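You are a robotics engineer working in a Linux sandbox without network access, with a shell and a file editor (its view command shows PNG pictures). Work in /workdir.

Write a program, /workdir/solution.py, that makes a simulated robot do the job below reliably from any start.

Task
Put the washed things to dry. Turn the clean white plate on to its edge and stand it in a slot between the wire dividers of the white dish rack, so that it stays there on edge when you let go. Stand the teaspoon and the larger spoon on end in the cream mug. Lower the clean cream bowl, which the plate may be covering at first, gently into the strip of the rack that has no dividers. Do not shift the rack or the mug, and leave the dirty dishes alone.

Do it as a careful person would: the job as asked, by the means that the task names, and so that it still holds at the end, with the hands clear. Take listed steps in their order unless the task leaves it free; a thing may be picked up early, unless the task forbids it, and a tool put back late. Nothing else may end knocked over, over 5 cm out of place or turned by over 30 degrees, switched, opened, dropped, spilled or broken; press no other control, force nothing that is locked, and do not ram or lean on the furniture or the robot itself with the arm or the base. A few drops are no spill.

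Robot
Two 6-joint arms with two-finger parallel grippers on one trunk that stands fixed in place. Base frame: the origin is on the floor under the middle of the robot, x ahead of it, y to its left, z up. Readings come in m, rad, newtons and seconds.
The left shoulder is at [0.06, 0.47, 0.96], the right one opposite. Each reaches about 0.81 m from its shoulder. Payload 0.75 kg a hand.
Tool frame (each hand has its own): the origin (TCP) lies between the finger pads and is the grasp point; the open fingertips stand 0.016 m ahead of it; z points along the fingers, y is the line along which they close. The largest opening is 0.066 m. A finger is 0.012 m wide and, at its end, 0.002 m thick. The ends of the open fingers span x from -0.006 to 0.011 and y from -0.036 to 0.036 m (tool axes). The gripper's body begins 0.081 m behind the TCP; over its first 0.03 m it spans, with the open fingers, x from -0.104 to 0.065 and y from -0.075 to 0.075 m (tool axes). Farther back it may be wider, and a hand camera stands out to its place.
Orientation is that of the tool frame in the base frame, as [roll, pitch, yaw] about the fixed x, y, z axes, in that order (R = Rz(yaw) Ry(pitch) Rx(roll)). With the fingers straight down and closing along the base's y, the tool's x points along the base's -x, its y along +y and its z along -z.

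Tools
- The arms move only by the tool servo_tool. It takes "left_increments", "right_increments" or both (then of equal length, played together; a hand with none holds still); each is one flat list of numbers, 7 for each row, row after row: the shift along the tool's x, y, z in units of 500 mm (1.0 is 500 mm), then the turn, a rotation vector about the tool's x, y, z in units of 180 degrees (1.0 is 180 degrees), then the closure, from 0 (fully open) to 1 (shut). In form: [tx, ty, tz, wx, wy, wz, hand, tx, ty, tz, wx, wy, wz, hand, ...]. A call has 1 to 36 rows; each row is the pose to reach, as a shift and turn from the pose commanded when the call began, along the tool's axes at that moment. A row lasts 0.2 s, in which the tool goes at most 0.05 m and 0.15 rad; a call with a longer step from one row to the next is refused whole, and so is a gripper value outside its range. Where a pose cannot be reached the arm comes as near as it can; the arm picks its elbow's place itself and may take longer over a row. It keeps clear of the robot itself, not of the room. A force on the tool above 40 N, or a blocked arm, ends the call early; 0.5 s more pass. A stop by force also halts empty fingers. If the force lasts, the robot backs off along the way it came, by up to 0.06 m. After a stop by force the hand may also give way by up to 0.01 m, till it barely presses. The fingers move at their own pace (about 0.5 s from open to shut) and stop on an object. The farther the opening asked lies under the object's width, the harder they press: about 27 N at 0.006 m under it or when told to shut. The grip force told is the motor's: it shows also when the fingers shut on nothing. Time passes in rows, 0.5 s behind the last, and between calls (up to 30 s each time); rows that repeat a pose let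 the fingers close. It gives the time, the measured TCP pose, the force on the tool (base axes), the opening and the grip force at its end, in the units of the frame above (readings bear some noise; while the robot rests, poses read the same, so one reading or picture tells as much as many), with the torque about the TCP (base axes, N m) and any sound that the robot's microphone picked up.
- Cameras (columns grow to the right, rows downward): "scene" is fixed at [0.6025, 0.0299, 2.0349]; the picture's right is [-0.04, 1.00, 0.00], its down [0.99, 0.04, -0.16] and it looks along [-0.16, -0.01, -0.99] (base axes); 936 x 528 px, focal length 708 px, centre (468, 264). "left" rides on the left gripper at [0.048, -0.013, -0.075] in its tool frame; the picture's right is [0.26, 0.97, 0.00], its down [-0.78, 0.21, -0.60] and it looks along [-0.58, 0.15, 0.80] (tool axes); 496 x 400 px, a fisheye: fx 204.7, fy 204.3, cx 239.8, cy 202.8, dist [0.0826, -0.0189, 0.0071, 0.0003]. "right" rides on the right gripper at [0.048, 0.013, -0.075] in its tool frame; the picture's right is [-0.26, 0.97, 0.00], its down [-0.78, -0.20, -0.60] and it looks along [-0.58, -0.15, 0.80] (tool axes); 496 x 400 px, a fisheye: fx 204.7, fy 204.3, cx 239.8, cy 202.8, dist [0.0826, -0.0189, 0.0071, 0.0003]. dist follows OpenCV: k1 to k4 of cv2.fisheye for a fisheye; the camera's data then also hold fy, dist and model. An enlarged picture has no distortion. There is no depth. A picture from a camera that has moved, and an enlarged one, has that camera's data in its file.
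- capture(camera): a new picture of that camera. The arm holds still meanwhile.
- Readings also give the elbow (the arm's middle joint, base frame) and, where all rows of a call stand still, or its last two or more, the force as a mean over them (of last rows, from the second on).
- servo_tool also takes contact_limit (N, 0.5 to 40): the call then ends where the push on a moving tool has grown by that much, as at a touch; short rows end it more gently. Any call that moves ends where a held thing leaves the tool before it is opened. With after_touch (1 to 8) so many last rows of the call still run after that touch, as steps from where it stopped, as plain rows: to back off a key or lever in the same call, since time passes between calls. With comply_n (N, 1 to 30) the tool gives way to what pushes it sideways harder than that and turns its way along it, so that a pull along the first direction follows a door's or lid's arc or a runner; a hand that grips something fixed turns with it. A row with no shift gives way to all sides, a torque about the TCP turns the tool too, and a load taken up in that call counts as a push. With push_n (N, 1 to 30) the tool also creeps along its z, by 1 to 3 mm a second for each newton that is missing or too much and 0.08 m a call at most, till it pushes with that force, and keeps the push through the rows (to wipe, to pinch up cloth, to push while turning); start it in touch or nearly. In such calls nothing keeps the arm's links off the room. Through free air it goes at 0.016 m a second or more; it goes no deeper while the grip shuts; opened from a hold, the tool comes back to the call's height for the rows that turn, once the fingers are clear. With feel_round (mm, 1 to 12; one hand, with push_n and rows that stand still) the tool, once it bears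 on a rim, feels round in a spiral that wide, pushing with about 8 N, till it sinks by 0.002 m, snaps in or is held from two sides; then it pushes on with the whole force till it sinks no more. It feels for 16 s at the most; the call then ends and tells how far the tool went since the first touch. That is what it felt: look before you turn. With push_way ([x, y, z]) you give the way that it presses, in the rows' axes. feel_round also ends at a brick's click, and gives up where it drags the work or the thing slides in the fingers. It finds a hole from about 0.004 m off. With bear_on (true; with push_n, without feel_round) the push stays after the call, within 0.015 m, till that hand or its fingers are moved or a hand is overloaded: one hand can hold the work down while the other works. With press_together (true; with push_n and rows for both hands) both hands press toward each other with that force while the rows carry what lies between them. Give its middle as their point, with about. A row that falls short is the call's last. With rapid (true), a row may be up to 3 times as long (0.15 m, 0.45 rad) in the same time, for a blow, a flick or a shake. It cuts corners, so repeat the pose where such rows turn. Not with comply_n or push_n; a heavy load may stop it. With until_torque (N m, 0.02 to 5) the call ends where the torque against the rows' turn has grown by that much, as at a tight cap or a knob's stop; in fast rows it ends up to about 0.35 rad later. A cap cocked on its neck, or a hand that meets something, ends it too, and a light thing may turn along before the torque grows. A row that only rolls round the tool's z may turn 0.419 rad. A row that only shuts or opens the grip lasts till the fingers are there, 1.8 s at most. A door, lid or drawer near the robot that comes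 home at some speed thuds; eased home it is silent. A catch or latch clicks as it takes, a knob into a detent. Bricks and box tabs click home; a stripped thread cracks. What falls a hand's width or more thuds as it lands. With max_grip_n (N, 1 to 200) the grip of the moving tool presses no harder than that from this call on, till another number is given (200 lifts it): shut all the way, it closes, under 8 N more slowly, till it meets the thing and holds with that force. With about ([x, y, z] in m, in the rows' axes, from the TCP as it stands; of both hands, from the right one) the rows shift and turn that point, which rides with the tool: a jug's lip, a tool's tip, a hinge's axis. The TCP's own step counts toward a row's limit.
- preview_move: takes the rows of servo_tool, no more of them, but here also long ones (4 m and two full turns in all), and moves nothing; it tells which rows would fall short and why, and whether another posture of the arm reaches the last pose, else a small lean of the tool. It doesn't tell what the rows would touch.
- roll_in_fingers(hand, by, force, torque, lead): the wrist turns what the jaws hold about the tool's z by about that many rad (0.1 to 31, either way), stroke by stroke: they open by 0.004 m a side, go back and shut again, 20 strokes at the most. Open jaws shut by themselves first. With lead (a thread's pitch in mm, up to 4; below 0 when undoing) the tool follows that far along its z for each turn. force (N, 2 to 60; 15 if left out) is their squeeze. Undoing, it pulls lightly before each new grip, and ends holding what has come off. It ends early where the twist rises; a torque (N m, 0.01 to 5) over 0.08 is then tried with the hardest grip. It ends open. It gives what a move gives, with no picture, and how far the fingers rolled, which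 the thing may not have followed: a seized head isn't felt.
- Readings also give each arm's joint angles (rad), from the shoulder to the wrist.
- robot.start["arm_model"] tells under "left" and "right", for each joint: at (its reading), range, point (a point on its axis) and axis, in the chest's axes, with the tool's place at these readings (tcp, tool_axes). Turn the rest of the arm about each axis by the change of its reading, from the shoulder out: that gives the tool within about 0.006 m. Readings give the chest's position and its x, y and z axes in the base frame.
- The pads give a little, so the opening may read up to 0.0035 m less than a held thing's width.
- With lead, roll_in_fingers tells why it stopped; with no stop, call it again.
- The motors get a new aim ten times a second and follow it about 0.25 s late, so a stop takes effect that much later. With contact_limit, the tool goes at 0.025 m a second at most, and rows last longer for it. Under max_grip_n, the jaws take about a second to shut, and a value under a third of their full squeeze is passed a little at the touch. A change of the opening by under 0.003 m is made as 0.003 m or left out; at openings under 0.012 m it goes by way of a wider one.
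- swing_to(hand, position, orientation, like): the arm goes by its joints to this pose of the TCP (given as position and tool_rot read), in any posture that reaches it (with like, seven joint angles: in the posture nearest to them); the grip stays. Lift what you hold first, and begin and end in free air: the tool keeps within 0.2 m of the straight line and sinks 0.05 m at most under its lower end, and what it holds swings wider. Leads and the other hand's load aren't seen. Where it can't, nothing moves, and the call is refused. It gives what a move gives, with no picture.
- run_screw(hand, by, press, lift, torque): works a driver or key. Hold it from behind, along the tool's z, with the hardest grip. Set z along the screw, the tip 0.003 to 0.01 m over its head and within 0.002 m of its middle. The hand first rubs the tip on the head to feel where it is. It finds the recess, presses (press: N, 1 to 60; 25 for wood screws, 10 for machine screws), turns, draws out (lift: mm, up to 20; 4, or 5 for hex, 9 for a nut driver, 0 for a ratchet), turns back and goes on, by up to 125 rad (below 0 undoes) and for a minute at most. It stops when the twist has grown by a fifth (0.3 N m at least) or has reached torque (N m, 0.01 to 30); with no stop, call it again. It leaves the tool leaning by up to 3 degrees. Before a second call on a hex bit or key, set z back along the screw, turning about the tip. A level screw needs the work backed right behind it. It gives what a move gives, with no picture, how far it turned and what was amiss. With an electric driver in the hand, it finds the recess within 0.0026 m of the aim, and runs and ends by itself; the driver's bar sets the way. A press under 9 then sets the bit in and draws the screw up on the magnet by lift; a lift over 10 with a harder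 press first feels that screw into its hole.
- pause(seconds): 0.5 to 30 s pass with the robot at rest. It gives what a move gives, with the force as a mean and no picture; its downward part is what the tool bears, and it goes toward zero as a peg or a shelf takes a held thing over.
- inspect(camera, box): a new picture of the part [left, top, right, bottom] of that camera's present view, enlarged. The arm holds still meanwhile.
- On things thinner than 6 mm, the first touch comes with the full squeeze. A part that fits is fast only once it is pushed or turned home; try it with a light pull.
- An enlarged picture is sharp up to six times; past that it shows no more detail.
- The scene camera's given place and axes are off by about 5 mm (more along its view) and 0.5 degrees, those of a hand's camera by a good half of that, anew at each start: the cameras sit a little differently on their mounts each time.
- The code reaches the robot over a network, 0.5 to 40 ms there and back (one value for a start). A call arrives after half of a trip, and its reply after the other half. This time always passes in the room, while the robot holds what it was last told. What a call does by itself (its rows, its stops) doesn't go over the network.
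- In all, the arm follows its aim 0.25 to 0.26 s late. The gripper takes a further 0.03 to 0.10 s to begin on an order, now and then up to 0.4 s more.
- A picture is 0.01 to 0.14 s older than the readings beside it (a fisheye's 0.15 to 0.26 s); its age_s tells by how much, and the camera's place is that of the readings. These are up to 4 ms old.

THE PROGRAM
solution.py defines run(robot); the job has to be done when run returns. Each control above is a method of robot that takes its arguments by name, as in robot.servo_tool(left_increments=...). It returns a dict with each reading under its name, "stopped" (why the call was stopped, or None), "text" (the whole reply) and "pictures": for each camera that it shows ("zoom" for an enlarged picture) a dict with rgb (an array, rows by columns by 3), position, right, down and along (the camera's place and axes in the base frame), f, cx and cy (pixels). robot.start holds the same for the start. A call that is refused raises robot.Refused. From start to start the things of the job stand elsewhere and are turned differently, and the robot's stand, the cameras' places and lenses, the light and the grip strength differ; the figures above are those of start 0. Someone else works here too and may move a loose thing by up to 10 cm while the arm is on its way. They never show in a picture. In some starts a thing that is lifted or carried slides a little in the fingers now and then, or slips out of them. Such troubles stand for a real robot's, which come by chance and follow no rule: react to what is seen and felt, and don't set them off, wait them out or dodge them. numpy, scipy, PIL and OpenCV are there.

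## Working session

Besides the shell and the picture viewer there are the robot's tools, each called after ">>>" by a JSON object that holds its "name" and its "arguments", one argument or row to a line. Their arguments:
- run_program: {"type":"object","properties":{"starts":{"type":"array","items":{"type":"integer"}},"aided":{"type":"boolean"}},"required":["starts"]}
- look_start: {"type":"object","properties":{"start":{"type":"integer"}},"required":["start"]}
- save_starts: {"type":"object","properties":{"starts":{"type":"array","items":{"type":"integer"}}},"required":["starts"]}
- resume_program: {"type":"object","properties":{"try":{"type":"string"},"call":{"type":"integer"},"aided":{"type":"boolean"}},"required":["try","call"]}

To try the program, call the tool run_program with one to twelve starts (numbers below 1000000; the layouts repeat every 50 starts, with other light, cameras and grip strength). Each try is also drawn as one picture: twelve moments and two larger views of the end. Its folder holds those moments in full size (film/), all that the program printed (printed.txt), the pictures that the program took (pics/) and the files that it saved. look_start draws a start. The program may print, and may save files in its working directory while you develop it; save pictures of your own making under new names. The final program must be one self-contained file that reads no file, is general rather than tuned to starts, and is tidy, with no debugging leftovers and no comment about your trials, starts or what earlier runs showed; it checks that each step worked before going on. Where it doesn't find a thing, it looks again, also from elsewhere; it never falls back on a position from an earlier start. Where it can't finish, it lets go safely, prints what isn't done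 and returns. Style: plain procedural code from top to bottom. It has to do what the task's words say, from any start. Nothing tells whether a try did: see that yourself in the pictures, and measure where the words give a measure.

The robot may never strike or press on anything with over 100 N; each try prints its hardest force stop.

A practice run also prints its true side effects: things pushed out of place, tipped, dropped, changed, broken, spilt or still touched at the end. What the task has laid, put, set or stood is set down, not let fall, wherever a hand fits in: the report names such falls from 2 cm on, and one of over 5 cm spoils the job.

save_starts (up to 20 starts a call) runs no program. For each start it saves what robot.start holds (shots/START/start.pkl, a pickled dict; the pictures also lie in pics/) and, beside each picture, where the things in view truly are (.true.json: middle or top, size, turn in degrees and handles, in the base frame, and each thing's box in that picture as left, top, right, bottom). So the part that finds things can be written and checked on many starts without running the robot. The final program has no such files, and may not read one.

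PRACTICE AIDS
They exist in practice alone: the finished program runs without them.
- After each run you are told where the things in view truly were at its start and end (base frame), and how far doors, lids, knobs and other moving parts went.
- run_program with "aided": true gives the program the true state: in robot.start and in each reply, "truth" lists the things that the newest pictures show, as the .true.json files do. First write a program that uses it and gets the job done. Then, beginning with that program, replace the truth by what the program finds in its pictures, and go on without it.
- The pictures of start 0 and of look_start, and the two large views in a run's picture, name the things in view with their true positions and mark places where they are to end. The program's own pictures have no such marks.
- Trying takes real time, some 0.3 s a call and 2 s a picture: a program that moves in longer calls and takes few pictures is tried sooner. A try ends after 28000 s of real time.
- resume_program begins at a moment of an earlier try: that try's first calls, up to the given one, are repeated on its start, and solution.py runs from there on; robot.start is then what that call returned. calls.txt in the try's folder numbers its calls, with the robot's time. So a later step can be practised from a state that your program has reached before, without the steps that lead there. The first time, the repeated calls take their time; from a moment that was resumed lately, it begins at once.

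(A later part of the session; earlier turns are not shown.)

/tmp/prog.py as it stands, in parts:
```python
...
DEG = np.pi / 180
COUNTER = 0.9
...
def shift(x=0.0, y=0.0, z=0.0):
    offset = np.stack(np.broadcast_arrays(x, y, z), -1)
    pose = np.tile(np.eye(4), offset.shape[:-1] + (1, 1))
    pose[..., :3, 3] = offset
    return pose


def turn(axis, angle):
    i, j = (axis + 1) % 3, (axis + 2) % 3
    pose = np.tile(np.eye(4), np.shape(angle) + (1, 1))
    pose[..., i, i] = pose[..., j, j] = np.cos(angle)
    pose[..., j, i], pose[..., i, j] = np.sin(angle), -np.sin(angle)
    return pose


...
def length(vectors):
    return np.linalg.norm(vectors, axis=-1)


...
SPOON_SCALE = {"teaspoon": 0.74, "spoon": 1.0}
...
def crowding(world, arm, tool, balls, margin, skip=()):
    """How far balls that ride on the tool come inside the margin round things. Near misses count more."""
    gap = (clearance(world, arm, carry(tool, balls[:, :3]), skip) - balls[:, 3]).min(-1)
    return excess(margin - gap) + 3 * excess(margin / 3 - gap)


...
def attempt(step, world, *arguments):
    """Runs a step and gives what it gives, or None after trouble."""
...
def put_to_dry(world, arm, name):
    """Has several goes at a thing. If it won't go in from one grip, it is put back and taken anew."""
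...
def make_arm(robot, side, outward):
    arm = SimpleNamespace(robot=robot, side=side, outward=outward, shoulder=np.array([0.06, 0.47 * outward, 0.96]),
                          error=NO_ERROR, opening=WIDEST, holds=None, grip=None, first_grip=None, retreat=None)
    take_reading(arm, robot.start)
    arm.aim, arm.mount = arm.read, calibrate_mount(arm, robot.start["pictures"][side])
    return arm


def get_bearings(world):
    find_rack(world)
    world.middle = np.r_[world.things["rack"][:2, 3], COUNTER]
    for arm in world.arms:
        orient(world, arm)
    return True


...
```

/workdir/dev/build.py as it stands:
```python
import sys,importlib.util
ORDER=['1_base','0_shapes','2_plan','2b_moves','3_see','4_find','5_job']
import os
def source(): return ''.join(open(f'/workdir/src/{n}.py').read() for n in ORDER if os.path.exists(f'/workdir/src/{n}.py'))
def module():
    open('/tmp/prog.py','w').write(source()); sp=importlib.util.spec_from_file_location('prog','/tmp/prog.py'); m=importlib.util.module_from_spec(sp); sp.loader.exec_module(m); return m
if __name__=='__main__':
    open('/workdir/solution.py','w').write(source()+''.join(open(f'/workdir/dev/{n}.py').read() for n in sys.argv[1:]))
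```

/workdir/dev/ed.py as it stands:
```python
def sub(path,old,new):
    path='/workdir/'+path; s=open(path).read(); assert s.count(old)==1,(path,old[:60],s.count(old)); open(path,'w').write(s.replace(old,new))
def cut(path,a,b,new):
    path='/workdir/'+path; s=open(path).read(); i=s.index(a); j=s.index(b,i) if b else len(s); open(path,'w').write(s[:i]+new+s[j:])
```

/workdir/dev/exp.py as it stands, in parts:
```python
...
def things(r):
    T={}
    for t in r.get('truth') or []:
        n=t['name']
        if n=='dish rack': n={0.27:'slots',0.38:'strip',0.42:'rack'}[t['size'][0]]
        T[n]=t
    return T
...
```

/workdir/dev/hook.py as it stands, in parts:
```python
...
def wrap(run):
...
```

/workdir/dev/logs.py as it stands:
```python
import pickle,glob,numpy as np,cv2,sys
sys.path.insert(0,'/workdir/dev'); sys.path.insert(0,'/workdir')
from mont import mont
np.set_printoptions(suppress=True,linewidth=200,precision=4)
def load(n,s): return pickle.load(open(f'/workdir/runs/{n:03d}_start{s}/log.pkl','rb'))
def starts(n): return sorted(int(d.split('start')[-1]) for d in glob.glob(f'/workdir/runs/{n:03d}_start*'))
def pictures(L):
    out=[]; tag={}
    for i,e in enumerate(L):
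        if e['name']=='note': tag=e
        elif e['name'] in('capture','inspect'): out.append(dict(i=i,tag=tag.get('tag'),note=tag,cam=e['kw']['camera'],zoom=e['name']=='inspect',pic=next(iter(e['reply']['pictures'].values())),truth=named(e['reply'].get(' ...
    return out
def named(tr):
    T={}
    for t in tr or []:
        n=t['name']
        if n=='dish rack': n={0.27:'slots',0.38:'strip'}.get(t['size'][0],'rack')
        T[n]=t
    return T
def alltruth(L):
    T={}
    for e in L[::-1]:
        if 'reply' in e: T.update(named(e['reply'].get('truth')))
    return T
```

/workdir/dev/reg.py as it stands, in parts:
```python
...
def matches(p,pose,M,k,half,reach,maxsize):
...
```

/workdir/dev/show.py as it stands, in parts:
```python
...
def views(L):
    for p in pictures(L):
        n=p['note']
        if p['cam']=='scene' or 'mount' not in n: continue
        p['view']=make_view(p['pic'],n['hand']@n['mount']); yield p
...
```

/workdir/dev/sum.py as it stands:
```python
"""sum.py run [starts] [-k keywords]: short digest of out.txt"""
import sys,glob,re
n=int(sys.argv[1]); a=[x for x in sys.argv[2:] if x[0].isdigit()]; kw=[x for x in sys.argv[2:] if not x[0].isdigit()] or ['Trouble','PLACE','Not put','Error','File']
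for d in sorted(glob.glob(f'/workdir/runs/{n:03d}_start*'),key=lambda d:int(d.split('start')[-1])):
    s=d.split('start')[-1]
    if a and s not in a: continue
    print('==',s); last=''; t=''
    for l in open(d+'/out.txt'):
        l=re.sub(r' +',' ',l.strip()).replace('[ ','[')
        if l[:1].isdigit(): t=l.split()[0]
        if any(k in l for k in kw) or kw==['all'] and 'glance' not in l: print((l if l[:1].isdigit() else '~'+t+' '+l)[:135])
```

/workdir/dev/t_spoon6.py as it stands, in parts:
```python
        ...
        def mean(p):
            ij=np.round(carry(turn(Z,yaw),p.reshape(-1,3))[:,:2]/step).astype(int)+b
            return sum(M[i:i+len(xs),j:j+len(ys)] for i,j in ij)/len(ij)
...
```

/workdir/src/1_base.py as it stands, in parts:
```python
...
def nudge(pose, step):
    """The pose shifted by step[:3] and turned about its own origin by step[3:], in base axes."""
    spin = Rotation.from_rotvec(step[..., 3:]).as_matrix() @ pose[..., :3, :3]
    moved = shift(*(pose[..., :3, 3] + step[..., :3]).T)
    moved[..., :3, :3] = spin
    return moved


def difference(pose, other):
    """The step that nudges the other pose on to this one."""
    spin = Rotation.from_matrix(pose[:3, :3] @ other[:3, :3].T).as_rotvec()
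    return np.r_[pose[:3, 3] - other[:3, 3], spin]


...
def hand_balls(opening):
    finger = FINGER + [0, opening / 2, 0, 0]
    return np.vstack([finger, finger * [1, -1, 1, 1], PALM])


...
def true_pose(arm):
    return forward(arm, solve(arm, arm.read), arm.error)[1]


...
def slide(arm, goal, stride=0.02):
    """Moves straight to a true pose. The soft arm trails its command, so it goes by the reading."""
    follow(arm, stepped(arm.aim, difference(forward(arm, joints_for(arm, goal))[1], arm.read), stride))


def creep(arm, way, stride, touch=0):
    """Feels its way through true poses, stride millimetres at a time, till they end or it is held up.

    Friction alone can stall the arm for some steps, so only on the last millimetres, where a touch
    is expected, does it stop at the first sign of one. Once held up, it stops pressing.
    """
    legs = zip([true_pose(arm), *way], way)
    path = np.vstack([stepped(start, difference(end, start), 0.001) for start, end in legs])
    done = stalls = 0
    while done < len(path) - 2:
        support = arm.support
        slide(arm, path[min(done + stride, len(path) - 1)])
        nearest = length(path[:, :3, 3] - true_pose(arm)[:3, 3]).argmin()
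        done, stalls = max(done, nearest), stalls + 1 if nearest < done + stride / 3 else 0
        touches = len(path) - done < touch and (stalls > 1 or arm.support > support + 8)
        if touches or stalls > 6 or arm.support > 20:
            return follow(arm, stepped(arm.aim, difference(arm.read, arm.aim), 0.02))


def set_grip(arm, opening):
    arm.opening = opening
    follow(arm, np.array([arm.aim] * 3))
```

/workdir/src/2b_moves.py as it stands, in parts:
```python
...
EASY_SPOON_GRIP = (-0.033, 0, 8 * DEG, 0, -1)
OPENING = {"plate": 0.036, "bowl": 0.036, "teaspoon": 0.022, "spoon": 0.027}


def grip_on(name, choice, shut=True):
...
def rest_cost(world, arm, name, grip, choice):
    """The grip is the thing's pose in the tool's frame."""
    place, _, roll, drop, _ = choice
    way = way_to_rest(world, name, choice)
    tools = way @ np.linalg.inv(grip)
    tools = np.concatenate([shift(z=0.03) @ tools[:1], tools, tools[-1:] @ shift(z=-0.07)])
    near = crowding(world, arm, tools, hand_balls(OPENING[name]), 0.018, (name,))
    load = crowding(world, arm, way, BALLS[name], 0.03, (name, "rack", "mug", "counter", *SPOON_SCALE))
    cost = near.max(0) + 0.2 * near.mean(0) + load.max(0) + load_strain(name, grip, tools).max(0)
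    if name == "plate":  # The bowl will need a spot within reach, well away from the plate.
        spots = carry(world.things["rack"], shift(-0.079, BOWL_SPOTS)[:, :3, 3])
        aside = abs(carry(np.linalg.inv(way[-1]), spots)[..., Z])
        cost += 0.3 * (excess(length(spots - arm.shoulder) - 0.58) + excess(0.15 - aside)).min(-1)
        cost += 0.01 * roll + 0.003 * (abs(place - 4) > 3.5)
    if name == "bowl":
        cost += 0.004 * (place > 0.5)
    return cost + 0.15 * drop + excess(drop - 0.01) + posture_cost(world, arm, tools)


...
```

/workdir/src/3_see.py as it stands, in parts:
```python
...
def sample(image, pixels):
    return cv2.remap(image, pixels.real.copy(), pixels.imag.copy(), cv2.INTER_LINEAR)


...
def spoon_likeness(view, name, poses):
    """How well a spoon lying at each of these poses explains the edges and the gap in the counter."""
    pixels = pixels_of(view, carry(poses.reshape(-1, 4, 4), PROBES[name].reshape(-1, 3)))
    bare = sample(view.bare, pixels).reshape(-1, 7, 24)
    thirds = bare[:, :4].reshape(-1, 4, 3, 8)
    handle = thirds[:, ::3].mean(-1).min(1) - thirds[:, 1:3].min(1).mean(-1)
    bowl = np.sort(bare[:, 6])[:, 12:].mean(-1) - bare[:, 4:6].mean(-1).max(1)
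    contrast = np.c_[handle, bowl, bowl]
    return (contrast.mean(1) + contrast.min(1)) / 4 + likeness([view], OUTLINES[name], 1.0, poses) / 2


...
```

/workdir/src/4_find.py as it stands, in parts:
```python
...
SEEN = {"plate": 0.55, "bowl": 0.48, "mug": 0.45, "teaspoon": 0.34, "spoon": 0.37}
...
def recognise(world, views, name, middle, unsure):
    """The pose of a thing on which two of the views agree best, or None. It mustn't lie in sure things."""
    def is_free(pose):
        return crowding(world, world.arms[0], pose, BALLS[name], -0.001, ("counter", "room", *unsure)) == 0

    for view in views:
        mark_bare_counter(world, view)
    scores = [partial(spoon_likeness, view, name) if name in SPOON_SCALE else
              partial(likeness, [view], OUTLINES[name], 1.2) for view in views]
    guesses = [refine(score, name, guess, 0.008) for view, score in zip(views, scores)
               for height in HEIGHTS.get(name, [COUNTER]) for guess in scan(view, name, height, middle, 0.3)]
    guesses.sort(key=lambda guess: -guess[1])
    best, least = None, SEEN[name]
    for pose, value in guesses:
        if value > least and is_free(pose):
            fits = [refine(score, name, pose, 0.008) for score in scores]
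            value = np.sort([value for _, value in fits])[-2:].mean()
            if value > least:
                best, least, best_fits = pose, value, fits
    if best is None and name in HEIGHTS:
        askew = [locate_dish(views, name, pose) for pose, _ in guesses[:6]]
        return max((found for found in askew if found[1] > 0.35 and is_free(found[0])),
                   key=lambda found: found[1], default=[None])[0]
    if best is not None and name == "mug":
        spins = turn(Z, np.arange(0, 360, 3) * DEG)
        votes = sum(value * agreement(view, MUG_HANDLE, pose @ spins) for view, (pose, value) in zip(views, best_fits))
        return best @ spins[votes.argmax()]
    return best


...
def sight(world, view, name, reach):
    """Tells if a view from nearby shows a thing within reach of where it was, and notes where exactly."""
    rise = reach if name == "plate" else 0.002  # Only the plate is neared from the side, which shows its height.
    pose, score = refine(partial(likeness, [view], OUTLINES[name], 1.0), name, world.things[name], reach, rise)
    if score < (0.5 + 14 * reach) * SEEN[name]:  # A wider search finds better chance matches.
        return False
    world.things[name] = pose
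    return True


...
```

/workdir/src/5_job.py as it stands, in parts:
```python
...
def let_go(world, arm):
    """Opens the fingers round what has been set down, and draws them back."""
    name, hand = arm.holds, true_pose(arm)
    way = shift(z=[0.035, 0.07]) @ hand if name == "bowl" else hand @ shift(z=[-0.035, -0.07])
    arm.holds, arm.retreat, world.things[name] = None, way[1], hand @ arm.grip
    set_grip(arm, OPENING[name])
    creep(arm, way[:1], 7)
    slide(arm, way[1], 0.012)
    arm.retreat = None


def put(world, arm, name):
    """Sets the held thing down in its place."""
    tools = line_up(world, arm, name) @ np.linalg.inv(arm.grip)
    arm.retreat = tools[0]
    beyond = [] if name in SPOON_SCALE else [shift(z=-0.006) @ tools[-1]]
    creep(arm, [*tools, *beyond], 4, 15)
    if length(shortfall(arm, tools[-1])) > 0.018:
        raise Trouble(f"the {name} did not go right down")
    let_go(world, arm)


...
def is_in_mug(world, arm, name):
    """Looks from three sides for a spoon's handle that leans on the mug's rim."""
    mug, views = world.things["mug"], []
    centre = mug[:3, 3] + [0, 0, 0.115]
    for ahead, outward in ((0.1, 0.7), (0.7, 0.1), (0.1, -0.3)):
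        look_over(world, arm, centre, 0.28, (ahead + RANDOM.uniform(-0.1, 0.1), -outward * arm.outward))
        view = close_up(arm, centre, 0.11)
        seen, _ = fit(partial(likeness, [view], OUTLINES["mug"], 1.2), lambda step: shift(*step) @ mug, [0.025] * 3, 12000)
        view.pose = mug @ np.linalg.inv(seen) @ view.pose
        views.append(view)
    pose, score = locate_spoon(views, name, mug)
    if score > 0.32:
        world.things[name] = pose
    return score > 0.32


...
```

View /workdir/view/a.png

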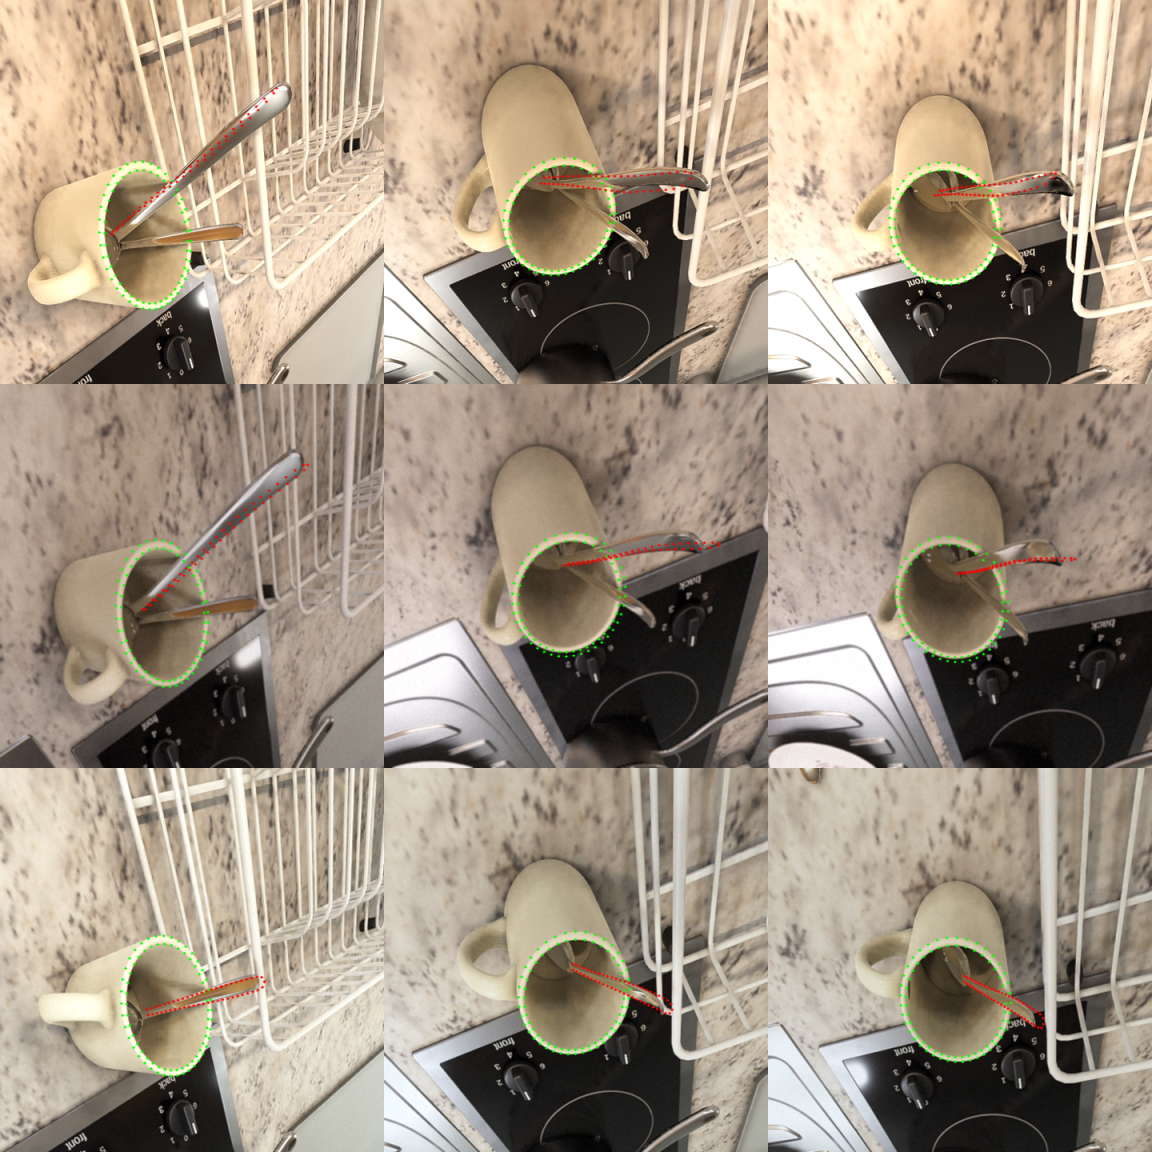

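```bash
cd /workdir && export OMP_NUM_THREADS=1; python3 - <<'E'
import sys; sys.path.insert(0,'dev')
from ed import *
sub('src/5_job.py','((0.1, 0.7), (0.7, 0.1), (0.1, -0.3))','((0.25, 0.8), (0.7, 0), (0.25, -0.8))')
sub('src/1_base.py','''def creep(arm, way, stride, touch=0):''','''def creep(arm, way, stride, touch=0, play=0):''')
sub('src/1_base.py','''    is expected, does it stop at the first sign of one. Once held up, it stops pressing.
''','''    is expected, does it stop at the first sign of one. Once held up, it stops pressing. Toward the
    end it lets itself be guided off its way by some play, so as not to shove what guides it.
''')
sub('src/1_base.py','''        slide(arm, path[min(done + stride, len(path) - 1)])
''','''        slack = np.repeat([play, 4 * play], 3) * (len(path) - done < 2 * touch)
        guided = np.clip(difference(true_pose(arm), path[done]), -slack, slack)
        slide(arm, nudge(path[min(done + stride, len(path) - 1)], guided))
''')
sub('src/5_job.py','creep(arm, [*tools, *beyond], 4, 15)','creep(arm, [*tools, *beyond], 4, 15, 0.003)')
sub('src/2b_moves.py','''"teaspoon": 0.022, "spoon": 0.027}
''','''"teaspoon": 0.022, "spoon": 0.027}
RELEASE = {**OPENING, "plate": 0.06}  # Let go, the plate leans over in its slot.
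''')
sub('src/2b_moves.py','near = crowding(world, arm, tools, hand_balls(OPENING[name]), 0.018, (name,))','near = crowding(world, arm, tools, hand_balls(RELEASE[name]), 0.018, (name,))')
sub('src/5_job.py','''    arm.holds, arm.retreat, world.things[name] = None, way[1], hand @ arm.grip
    set_grip(arm, OPENING[name])''','''    arm.holds, arm.retreat, world.things[name] = None, way[1], hand @ arm.grip
    set_grip(arm, RELEASE[name])''')
E
grep -n "servo_tool" runs/028_start29/calls.txt | sed -n '1p'; grep -c . runs/028_start29/calls.txt; python3 - <<'E'
import sys; sys.path.insert(0,'/workdir/dev')
from logs import *
L=load(28,29); print(L[277]['reply']['time'], sum(e['name']!='note' for e in L[1:278]))
E
grep -n " 40[4-9]\.\| 41[0-5]\." runs/028_start29/calls.txt | head; cat dev/t_plan.py | head -50
```

```text
3:3 9.1 s servo_tool
493
348.2 233
278:278 404.8 s servo_tool
279:279 407.8 s servo_tool
280:280 407.9 s capture
import sys,time; sys.path.insert(0,'/workdir/dev')
from t_hand import *
from truth import truth
def poses_of(T):
    P={}
    if 'strip' in T: P['rack']=shift(*T['strip']['top'][:2],.9)@turn(Z,(T['strip']['yaw']+90)*DEG)@shift(.083)
    if 'side plate' in T: P['plate']=shift(*T['side plate']['centre'][:2],.982)
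    if 'cereal bowl' in T: P['bowl']=shift(*T['cereal bowl']['centre'][:2],.968)
    elif 'plate' in P: P['bowl']=shift(z=-.014)@P['plate']
    if 'mug' in T: P['mug']=shift(*T['mug']['centre'][:2],.9)@turn(Z,T['mug']['yaw']*DEG)@shift(-.019)
    elif 'drying mug' in T: P['mug']=shift(*T['drying mug']['top'][:2],.9)@turn(Z,T['drying mug']['yaw']*DEG)
    for n in SPOON_SCALE:
        if n in T: P[n]=shift(*T[n]['centre'][:2],.9)@turn(Z,T[n]['yaw']*DEG)
    return P
def mkworld(s):
    d=pickle.load(open(f'/workdir/shots/{s}/start.pkl','rb')); P=poses_of(truth(s))
    world=SimpleNamespace(things=P,arms=[],left_limit=P['plate'][1,3]+.19,middle=P['rack'][:3,3])
    for side,k in(('left',1),('right',-1)):
        arm=SimpleNamespace(side=side,shoulder=np.array([.06,.47*k,.96]),error=NO_ERROR,opening=WIDEST,holds=None,grip=None,mount=shift(.0482,-.0128*k,-.0747))
        take_reading(arm,d); arm.read=shift(.3,.47*k,1.16)@turn(Y,np.pi); arm.aim=arm.read; world.arms.append(arm)
    return world
def gaps(world,arm,name,tools,skip):
    b=hand_balls(OPENING[name])
    if 'v' in sys.argv:
        for n,p in world.things.items():
            if n in skip: continue
            g=distance_to(n,*np.moveaxis(carry(np.linalg.inv(p)@tools,b[:,:3]),-1,0))-b[:,3]
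            if g.min()<.012: i,j=np.unravel_index(g.argmin(),g.shape); print('    ',n,'%.0f'%(g.min()*1000),'pose',i,'ball',b[j])
    return ((clearance(world,arm,carry(tools,b[:,:3]),skip)-b[:,3]).min()*1000)
if __name__=='__main__':
  for s in eval(sys.argv[1]):
    w=mkworld(s)
    if len(w.things)<6: print(s,'missing',list(w.things)); continue
    for name in [n for n in('plate','teaspoon','spoon','bowl') if n in sys.argv]:
        arm=w.arms[name in SPOON_SCALE]; t=time.time(); cost=lambda c:grip_cost(w,arm,name,c[:5])+rest_cost(w,arm,name,np.linalg.inv(grip_on(name,c[:5])),c[5:]); c=choose(cost,GRIP_RANGE[name],REST_RANGE[name]); v=cost(c)
        g=np.linalg.inv(grip_on(name,c[:5])); W=way_to_grip(w,name,c[:5]); R=way_to_rest(w,name,c[5:]); Tl=R@np.linalg.inv(g)
        if name in sys.argv[2:]: print(s,name[:3],'%.3f'%v,'G %.3f %3.0f %3.0f %3.0f %+.0f'%(c[0],*c[1:4]/DEG,np.sign(c[4])),'gap %.0f'%(gaps(w,arm,name,W,(name,'counter'))),
          '| R %.2f %4.0f %3.0f %2.0f %+.0f'%(c[5],c[6]/DEG,c[7]/DEG,c[8]*1000,np.sign(c[9])),'gap %.0f bend %.2f'%(gaps(w,arm,name,Tl,(name,)),solve(arm,Tl)[:,2].min()))
        w.things[name]=R[-1]
```

```bash
cd /workdir && export OMP_NUM_THREADS=1; cat > dev/x_resume.py <<'E'


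# ---- experiment: go on from the middle of a try (steps in dev/resume.txt)
def _exp(robot):
    todo=open('/workdir/dev/resume.txt').read().split()
    R=robot.servo_tool(left_increments=[0]*21,right_increments=[0]*21)
    R=dict(R); R['pictures']={c:robot.capture(camera=c)['pictures'][c] for c in('left','right','scene')}; robot.start=R
    T=logs.named(hook.LOG[-1]['reply'].get('truth'))
    left, right = make_arm(robot, "left", 1), make_arm(robot, "right", -1)
    world = SimpleNamespace(robot=robot, arms=[left, right], things={}, known=set(), placed=[], survey=[], middle=np.array([0.42, 0, COUNTER]), left_limit=0.58)
    t=T.get('side plate')
    if t and 'plate' not in todo: world.things['plate']=shift(*t['centre'])@turn(Z,t['yaw']*DEG)@turn(X,np.pi/2); world.placed.append('plate')
    get_bearings(world)
    for name in todo: put_to_dry(world,world.arms[name in SPOON_SCALE],name)
    for arm in world.arms: attempt(stand_by, world, arm)
    print('placed',world.placed)
run=hook.wrap(_exp)
E
echo teaspoon > dev/resume.txt; python3 dev/build.py diag x_resume; sed -n '231,236p' runs/028_start29/calls.txt
```

```text
231 341.0 s servo_tool
232 342.1 s servo_tool
233 348.2 s servo_tool
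234 349.6 s servo_tool
235 350.6 s servo_tool
236 357.4 s servo_tool
```

>>> {"name": "resume_program", "arguments": {
  "try": "028_start29",
  "call": 233,
  "aided": true
}}

```text
start 29: the program ran to its end; ended at 767 s after 221 calls; force stops 0; side effects: none; picture: runs/029_start29/film.png
truly, at the start (base frame, m): side plate middle [0.56, 0.38, 0.972], turned -90.0 degrees; dish rack top [0.548, 0.04, 0.924], turned -90.0 degrees; teaspoon middle [0.47, -0.32, 0.907], turned -180.0 degrees; drying mug top [0.609, -0.418, 0.907], turned -161.0 degrees; spoon middle [0.409, -0.345, 0.909], turned -180.0 degrees; cereal bowl middle [0.56, 0.38, 0.934], turned -90.0 degrees; dish rack top [0.417, 0.0, 0.924], turned -90.0 degrees; spray bottle trigger middle [0.464, 0.661, 1.125], turned to -0.0 degrees (shut 0.0, open 20.0); spray bottle middle [0.5, 0.655, 1.035], turned -10.0 degrees; mug middle [0.592, -0.424, 0.947], turned -161.0 degrees; dishwasher program dial middle [0.363, -0.413, 0.782], turned to 0.0 degrees (shut 0.0, open 240.0); kitchen scale tare button middle [0.399, 0.765, 0.919], slid to -0.0 (shut 0.0, open 0.002); dish cloth middle [0.49, -0.747, 0.904], its own corners [[0.353, -0.63, 0.903], [0.367, -0.881, 0.904], [0.626, -0.867, 0.905], [0.609, -0.611, 0.903]], 100% lying open
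truly, at the end (base frame, m): side plate middle [0.554, 0.145, 1.02], turned -8.0 degrees; dish rack top [0.548, 0.038, 0.924], turned -90.0 degrees; teaspoon middle [0.648, -0.389, 0.909], turned 143.0 degrees; drying mug top [0.609, -0.418, 0.907], turned -161.0 degrees; spoon middle [0.409, -0.345, 0.909], turned -180.0 degrees; cereal bowl middle [0.56, 0.38, 0.934], turned -90.0 degrees; dish rack top [0.417, -0.002, 0.924], turned -90.0 degrees; spray bottle trigger middle [0.464, 0.661, 1.125], turned to -0.0 degrees (shut 0.0, open 20.0); mug middle [0.592, -0.424, 0.947], turned -161.0 degrees; spray bottle middle [0.5, 0.655, 1.035], turned -10.0 degrees; front ring knob middle [0.713, -0.359, 0.913], turned to -0.0 degrees (shut 0.0, open 270.0); dishwasher program dial middle [0.363, -0.413, 0.782], turned to 0.0 degrees (shut 0.0, open 240.0)
truly, parts that move: spray bottle trigger turns from 0 (shut) to 20 (open) degrees: -0 at the start, -0 to -0 on the way, -0 at the end; dishwasher program dial turns from 0 (shut) to 240 (open) degrees: 0 at the start, 0 to 0 on the way, 0 at the end; kitchen scale tare button slides from 0 (shut) to 2 (open) mm: -0 at the start, -0 to -0 on the way, -0 at the end; front ring knob turns from 0 (shut) to 270 (open) degrees: 0 at the start, 0 to 0 on the way, -0 at the end; top drawer slides from 0 (shut) to 475 (open) mm: 0 at the start, 0 to 0 on the way, 0 at the end; kettle switch turns from 0 (shut) to 14 (open) degrees: 0 at the start, 0 to 0 on the way, 0 at the end; second drawer slides from 0 (shut) to 475 (open) mm: 0 at the start, 0 to 0 on the way, 0 at the end; back ring knob turns from 0 (shut) to 270 (open) degrees: 0 at the start, 0 to 0 on the way, 0 at the end
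```

```bash
cd /workdir && python3 dev/sum.py 29 29 all | cut -c1-150 | tail -40; ls runs | tail -3
```

```text
129 sight teaspoon 0.22 False [0. 0. 0.] 0deg err [-104 -220 -2]
~129 Trouble: the teaspoon is not where it was
149 recognise mug 3 best 0.72 other 0.43 [0.602 -0.408 0.9 ] tilt 0 err [3 0 1]
149 recognise spoon 3 best 0.53 other 0.39 [0.405 -0.334 0.9 ] tilt 0 err [6 1 0]
149 recognise teaspoon 3 best 0.39 other 0.44 [0.541 -0.596 0.9 ] tilt 0 err [-95 -217 -2]
149 choose 0.005 [-0.03 -0. -0.16 0.12 -0.11 0.36 -0.73 -0.02 0.01 0. ]
153 sight teaspoon 0.24 False [0. 0. 0.] 0deg err [-95 -217 -2]
~153 Trouble: the teaspoon is not where it was
173 recognise mug 3 best 0.73 other 0.44 [0.6 -0.408 0.9 ] tilt 0 err [1 0 1]
173 recognise spoon 3 best 0.52 other 0.38 [0.403 -0.334 0.9 ] tilt 0 err [4 1 0]
173 recognise teaspoon 3 best 0.36 other 0.43 [0.535 -0.597 0.9 ] tilt 0 err [-101 -218 -2]
173 choose 0.005 [-0.03 -0. -0.15 0.09 -0.29 0.36 -0.74 -0. 0.01 0. ]
177 sight teaspoon 0.20 False [0. 0. 0.] 0deg err [-101 -218 -2]
~177 Trouble: the teaspoon is not where it was
197 recognise mug 3 best 0.72 other 0.45 [0.602 -0.409 0.9 ] tilt 0 err [3 -1 1]
197 recognise spoon 3 best 0.53 other 0.41 [0.405 -0.334 0.9 ] tilt 0 err [6 1 0]
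197 recognise teaspoon 3 best 0.39 other 0.45 [0.541 -0.598 0.9 ] tilt 0 err [-95 -219 -2]
197 choose 0.005 [-0.03 0. -0.08 0. 0.62 0.31 -0.93 0. 0.01 0. ]
200 sight teaspoon 0.32 True [-16. 0. -0.] 4deg err [-112 -219 -2]
200 choose 0.004 [-0.03 -0. -0.07 0.07 -0.47 0.32 -0.98 -0.03 0.01 0. ]
204 sight teaspoon 0.24 False [0. 0. 0.] 0deg err [-112 -219 -2]
~204 Trouble: the teaspoon is not where it was
224 recognise mug 3 best 0.72 other 0.42 [0.602 -0.409 0.9 ] tilt 0 err [3 -1 0]
224 recognise spoon 3 best 0.51 other 0.41 [0.404 -0.334 0.9 ] tilt 0 err [5 0 0]
224 recognise teaspoon 3 best 0.38 other 0.44 [0.542 -0.597 0.9 ] tilt 0 err [-95 -217 -2]
224 choose 0.005 [-0.03 -0.01 -0.16 0.11 -0.54 0.37 1.23 -0.03 0.01 0. ]
228 sight teaspoon 0.20 False [0. 0. 0.] 0deg err [-95 -217 -2]
~228 Trouble: the teaspoon is not where it was
248 recognise mug 3 best 0.72 other 0.45 [0.601 -0.409 0.9 ] tilt 0 err [3 -1 1]
248 recognise spoon 3 best 0.52 other 0.41 [0.405 -0.333 0.9 ] tilt 0 err [6 1 0]
248 recognise teaspoon 3 best 0.38 other 0.45 [0.534 -0.6 0.9 ] tilt 0 err [-102 -221 -2]
248 choose 0.004 [-0.04 -0. -0.07 -0. 0.95 0.3 -0.81 0. 0.01 0. ]
251 sight teaspoon 0.30 True [-12. 2. -0.] 4deg err [-114 -218 -2]
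251 choose 0.003 [-0.03 -0. -0.05 -0. 0.82 0.29 -0.56 0. 0.01 0. ]
254 sight teaspoon 0.30 True [-10. -0. 0.] 1deg err [-124 -219 -2]
258 sight teaspoon 0.35 True [-1. 0. 0.] 0deg err [-125 -218 -2]
288 short pick [-1. -0. -6.] w 0.0223
~288 Trouble: the fingers did not get a good hold of the teaspoon
~288 placed ['plate']
~288 cpu 108 calls 293
028_start32
028_start33
029_start29
```

```bash
cd /workdir && export OMP_NUM_THREADS=1; python3 - <<'E'
import sys; sys.path.insert(0,'dev')
from show import *
L=load(29,29); print([(p['i'],p['tag'][:12]) for p in views(L) if 130<p['i']<156])
E
python3 dev/show.py 29 29 137,143,149,153 -next
```

```text
[(134, 'find<move_to'), (136, 'find<move_to'), (140, 'find<move_to'), (142, 'find<move_to'), (146, 'find<move_to'), (148, 'find<move_to'), (152, 'pick<move_to')]Traceback (most recent call last):
  File "/workdir/dev/show.py", line 25, in <module>
    ims=ims[:9]; mont(ims,'/workdir/view/a.png',min(3,len(ims)) if len(ims)!=4 else 2,1 if len(ims)<5 else .75,lab)
                 ~~~~^^^^^^^^^^^^^^^^^^^^^^^^^^^^^^^^^^^^^^^^^^^^^^^^^^^^^^^^^^^^^^^^^^^^^^^^^^^^^^^^^^^^^^^^^^^^^^
  File "/workdir/dev/mont.py", line 9, in mont
    h=max(i.shape[0] for i in ims); w=max(i.shape[1] for i in ims)
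ValueError: max() iterable argument is empty
```

```bash
cd /workdir && export OMP_NUM_THREADS=1; python3 dev/show.py 29 29 136,142,148,152 -next
```

```text
(no output)
```

View /workdir/view/a.png

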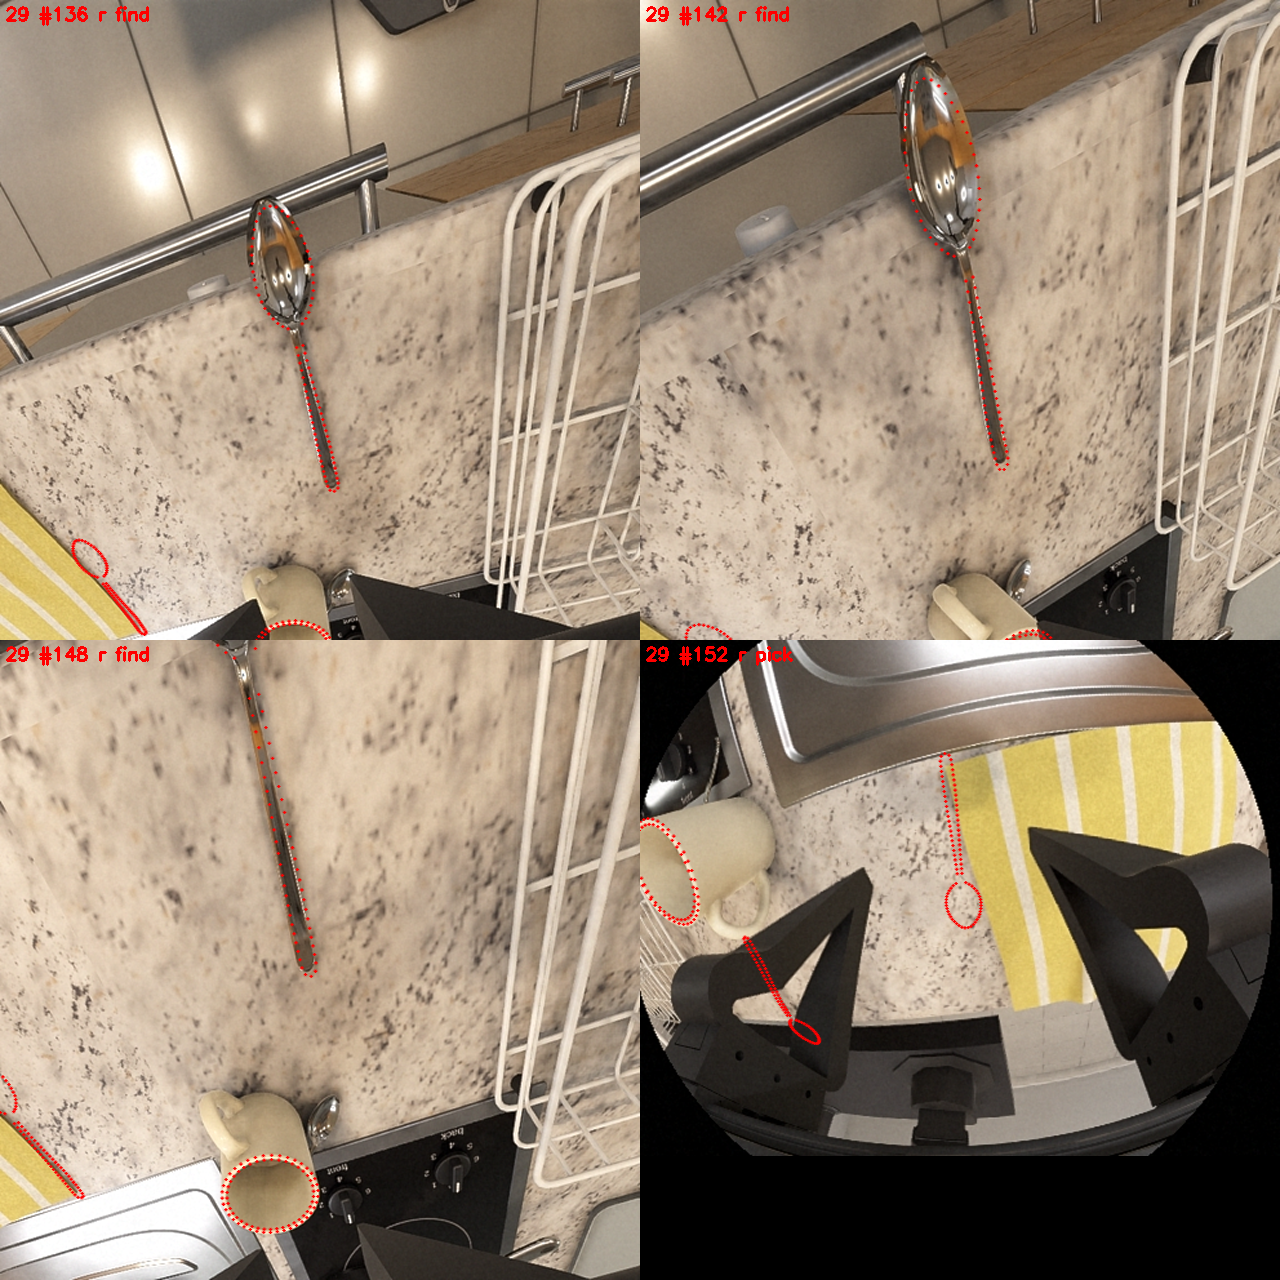

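```bash
cd /workdir && export OMP_NUM_THREADS=1; python3 - <<'E'
import sys; sys.path.insert(0,'dev')
from ed import *
sub('src/3_see.py','''    bare = sample(view.bare, pixels).reshape(-1, 7, 24)
''','''    bare = 1 - sample(1 - view.bare, pixels).reshape(-1, 7, 24)  # Outside the picture it shows no spoon.
''')
sub('src/4_find.py','''            value = np.sort([value for _, value in fits])[-2:].mean()
''','''            doubts = sum(length(difference(pose, other)[:3]) < 0.02 for other in world.not_seen_at[name])
            value = np.sort([value for _, value in fits])[-2:].mean() - 0.06 * doubts
''')
sub('src/4_find.py','''A wider search finds better chance matches.
        return False
''','''A wider search finds better chance matches.
        world.not_seen_at[name].append(world.things[name])
        return False
''')
sub('src/5_job.py','''                            middle=np.array([0.42, 0, COUNTER]), left_limit=0.58)''','''                            not_seen_at={name: [] for name in SEEN}, middle=np.array([0.42, 0, COUNTER]),
                            left_limit=0.58)''')
sub('dev/x_resume.py','survey=[],','survey=[], not_seen_at={n:[] for n in SEEN},')
E
cat dev/t_find.py | head -40; python3 dev/build.py diag
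```

```text
import sys,time; sys.path.insert(0,'/workdir/dev')
from t_hand import *
H={'plate':[.982,.92],'bowl':[.968],'mug':[.9],'teaspoon':[.9],'spoon':[.9]}
TN={'plate':'side plate','bowl':'cereal bowl','mug':'drying mug'}
ims=[]; zs=[]
for n,s in [(12,s) for s in starts(12)]:
    L=load(n,s); P=pictures(L); d=L[0]['reply']; T=alltruth(L)
    if 'drying mug' not in T: T['drying mug']={'top':np.array(T['mug']['centre'])-carry(turn(Z,T['mug']['yaw']*DEG),np.array([[.018,0,0]]))[0]}
    z=make_view(P[0]['pic'])
    C=scan(z,'rack',.9,(.25,.7,-.35,.35),.004,np.arange(0,360,2)*DEG)
    R=[fit([z],OUTLINES['rack'],lambda x:nudge(c,x.T),[.03,.03,.03,.12,.12,.08],2,4000,100) for c in C]; rack,sc=max(R,key=lambda r:r[1])
    print(s,'scene',rack[:3,3],np.degrees(rack[2,:2]),np.round([r[1] for r in R],2))
    if length(rack[2,:2])<.04: rack=shift(*rack[:2,3],.9)@turn(Z,np.arctan2(rack[1,0],rack[0,0]))
    for h in('left','right'):
        arm=SimpleNamespace(side=h); take_reading(arm,d); m=calibrate_mount(arm,d['pictures'][h])
        for p in P:
            if p['cam']!=h: continue
            rd=p['note']['read']; v=make_view(p['pic'],m)
            if p['zoom']: zs.append(p['pic']['rgb'][:,:,::-1].copy()); continue
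            if p['tag'][-1]=='0':
                Tt,sc=fit([v],OUTLINES['rack'],lambda x:np.linalg.inv(nudge(rd,x.T))@rack,[.025]*3+[.12]*3,1.5,12000,100)
                e=difference(rack@np.linalg.inv(Tt),rd); print('  ',p['tag'],round(sc,2),(e[:3]*1000).round(1),np.degrees(e[3:]).round(1)); continue
            v.pose=nudge(rd,e)@m; im=draw(v,OUTLINES['rack'],rack,col=(255,0,0))
            for name in H:
                t=time.time(); R=[]
                area=(.15,.72,.1,.65) if h=='left' else (.15,.72,-.65,-.1)
                for z in H[name]:
                    for c in scan(v,name,z,area,.002 if name not in('plate','bowl') else .003,np.arange(0,360,3)*DEG if 'spoon' in name else [0]):
                        R.append(fit([v],OUTLINES[name],lambda x:c@shift(*x[:3])@turn(Z,x[3]),[.008,.008,.015,.08],1,300,30))
                R.sort(key=lambda r:-r[1]); tr=T[TN.get(name,name)]; c=np.array(tr.get('top',tr.get('centre')))[:2]
                good=[r for r in R if length(r[0][:2,3]-c)<.02 and name!='bowl']; bad=[r for r in R if length(r[0][:2,3]-c)>=.02 or name=='bowl']
                print('      ',h,name,'good %.2f'%good[0][1] if good else '',((good[0][0][:3,3]-np.r_[c,H[name][0]])*1000).round() if good else '','bad %.2f'%bad[0][1],bad[0][0][:2,3].round(2))
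                if good: draw(v,OUTLINES[name],good[0][0],im)
            ims.append(im[:520])
mont(ims,'/workdir/view/a.png',3,.62); mont(zs,'/workdir/view/b.png',4,.7)
```

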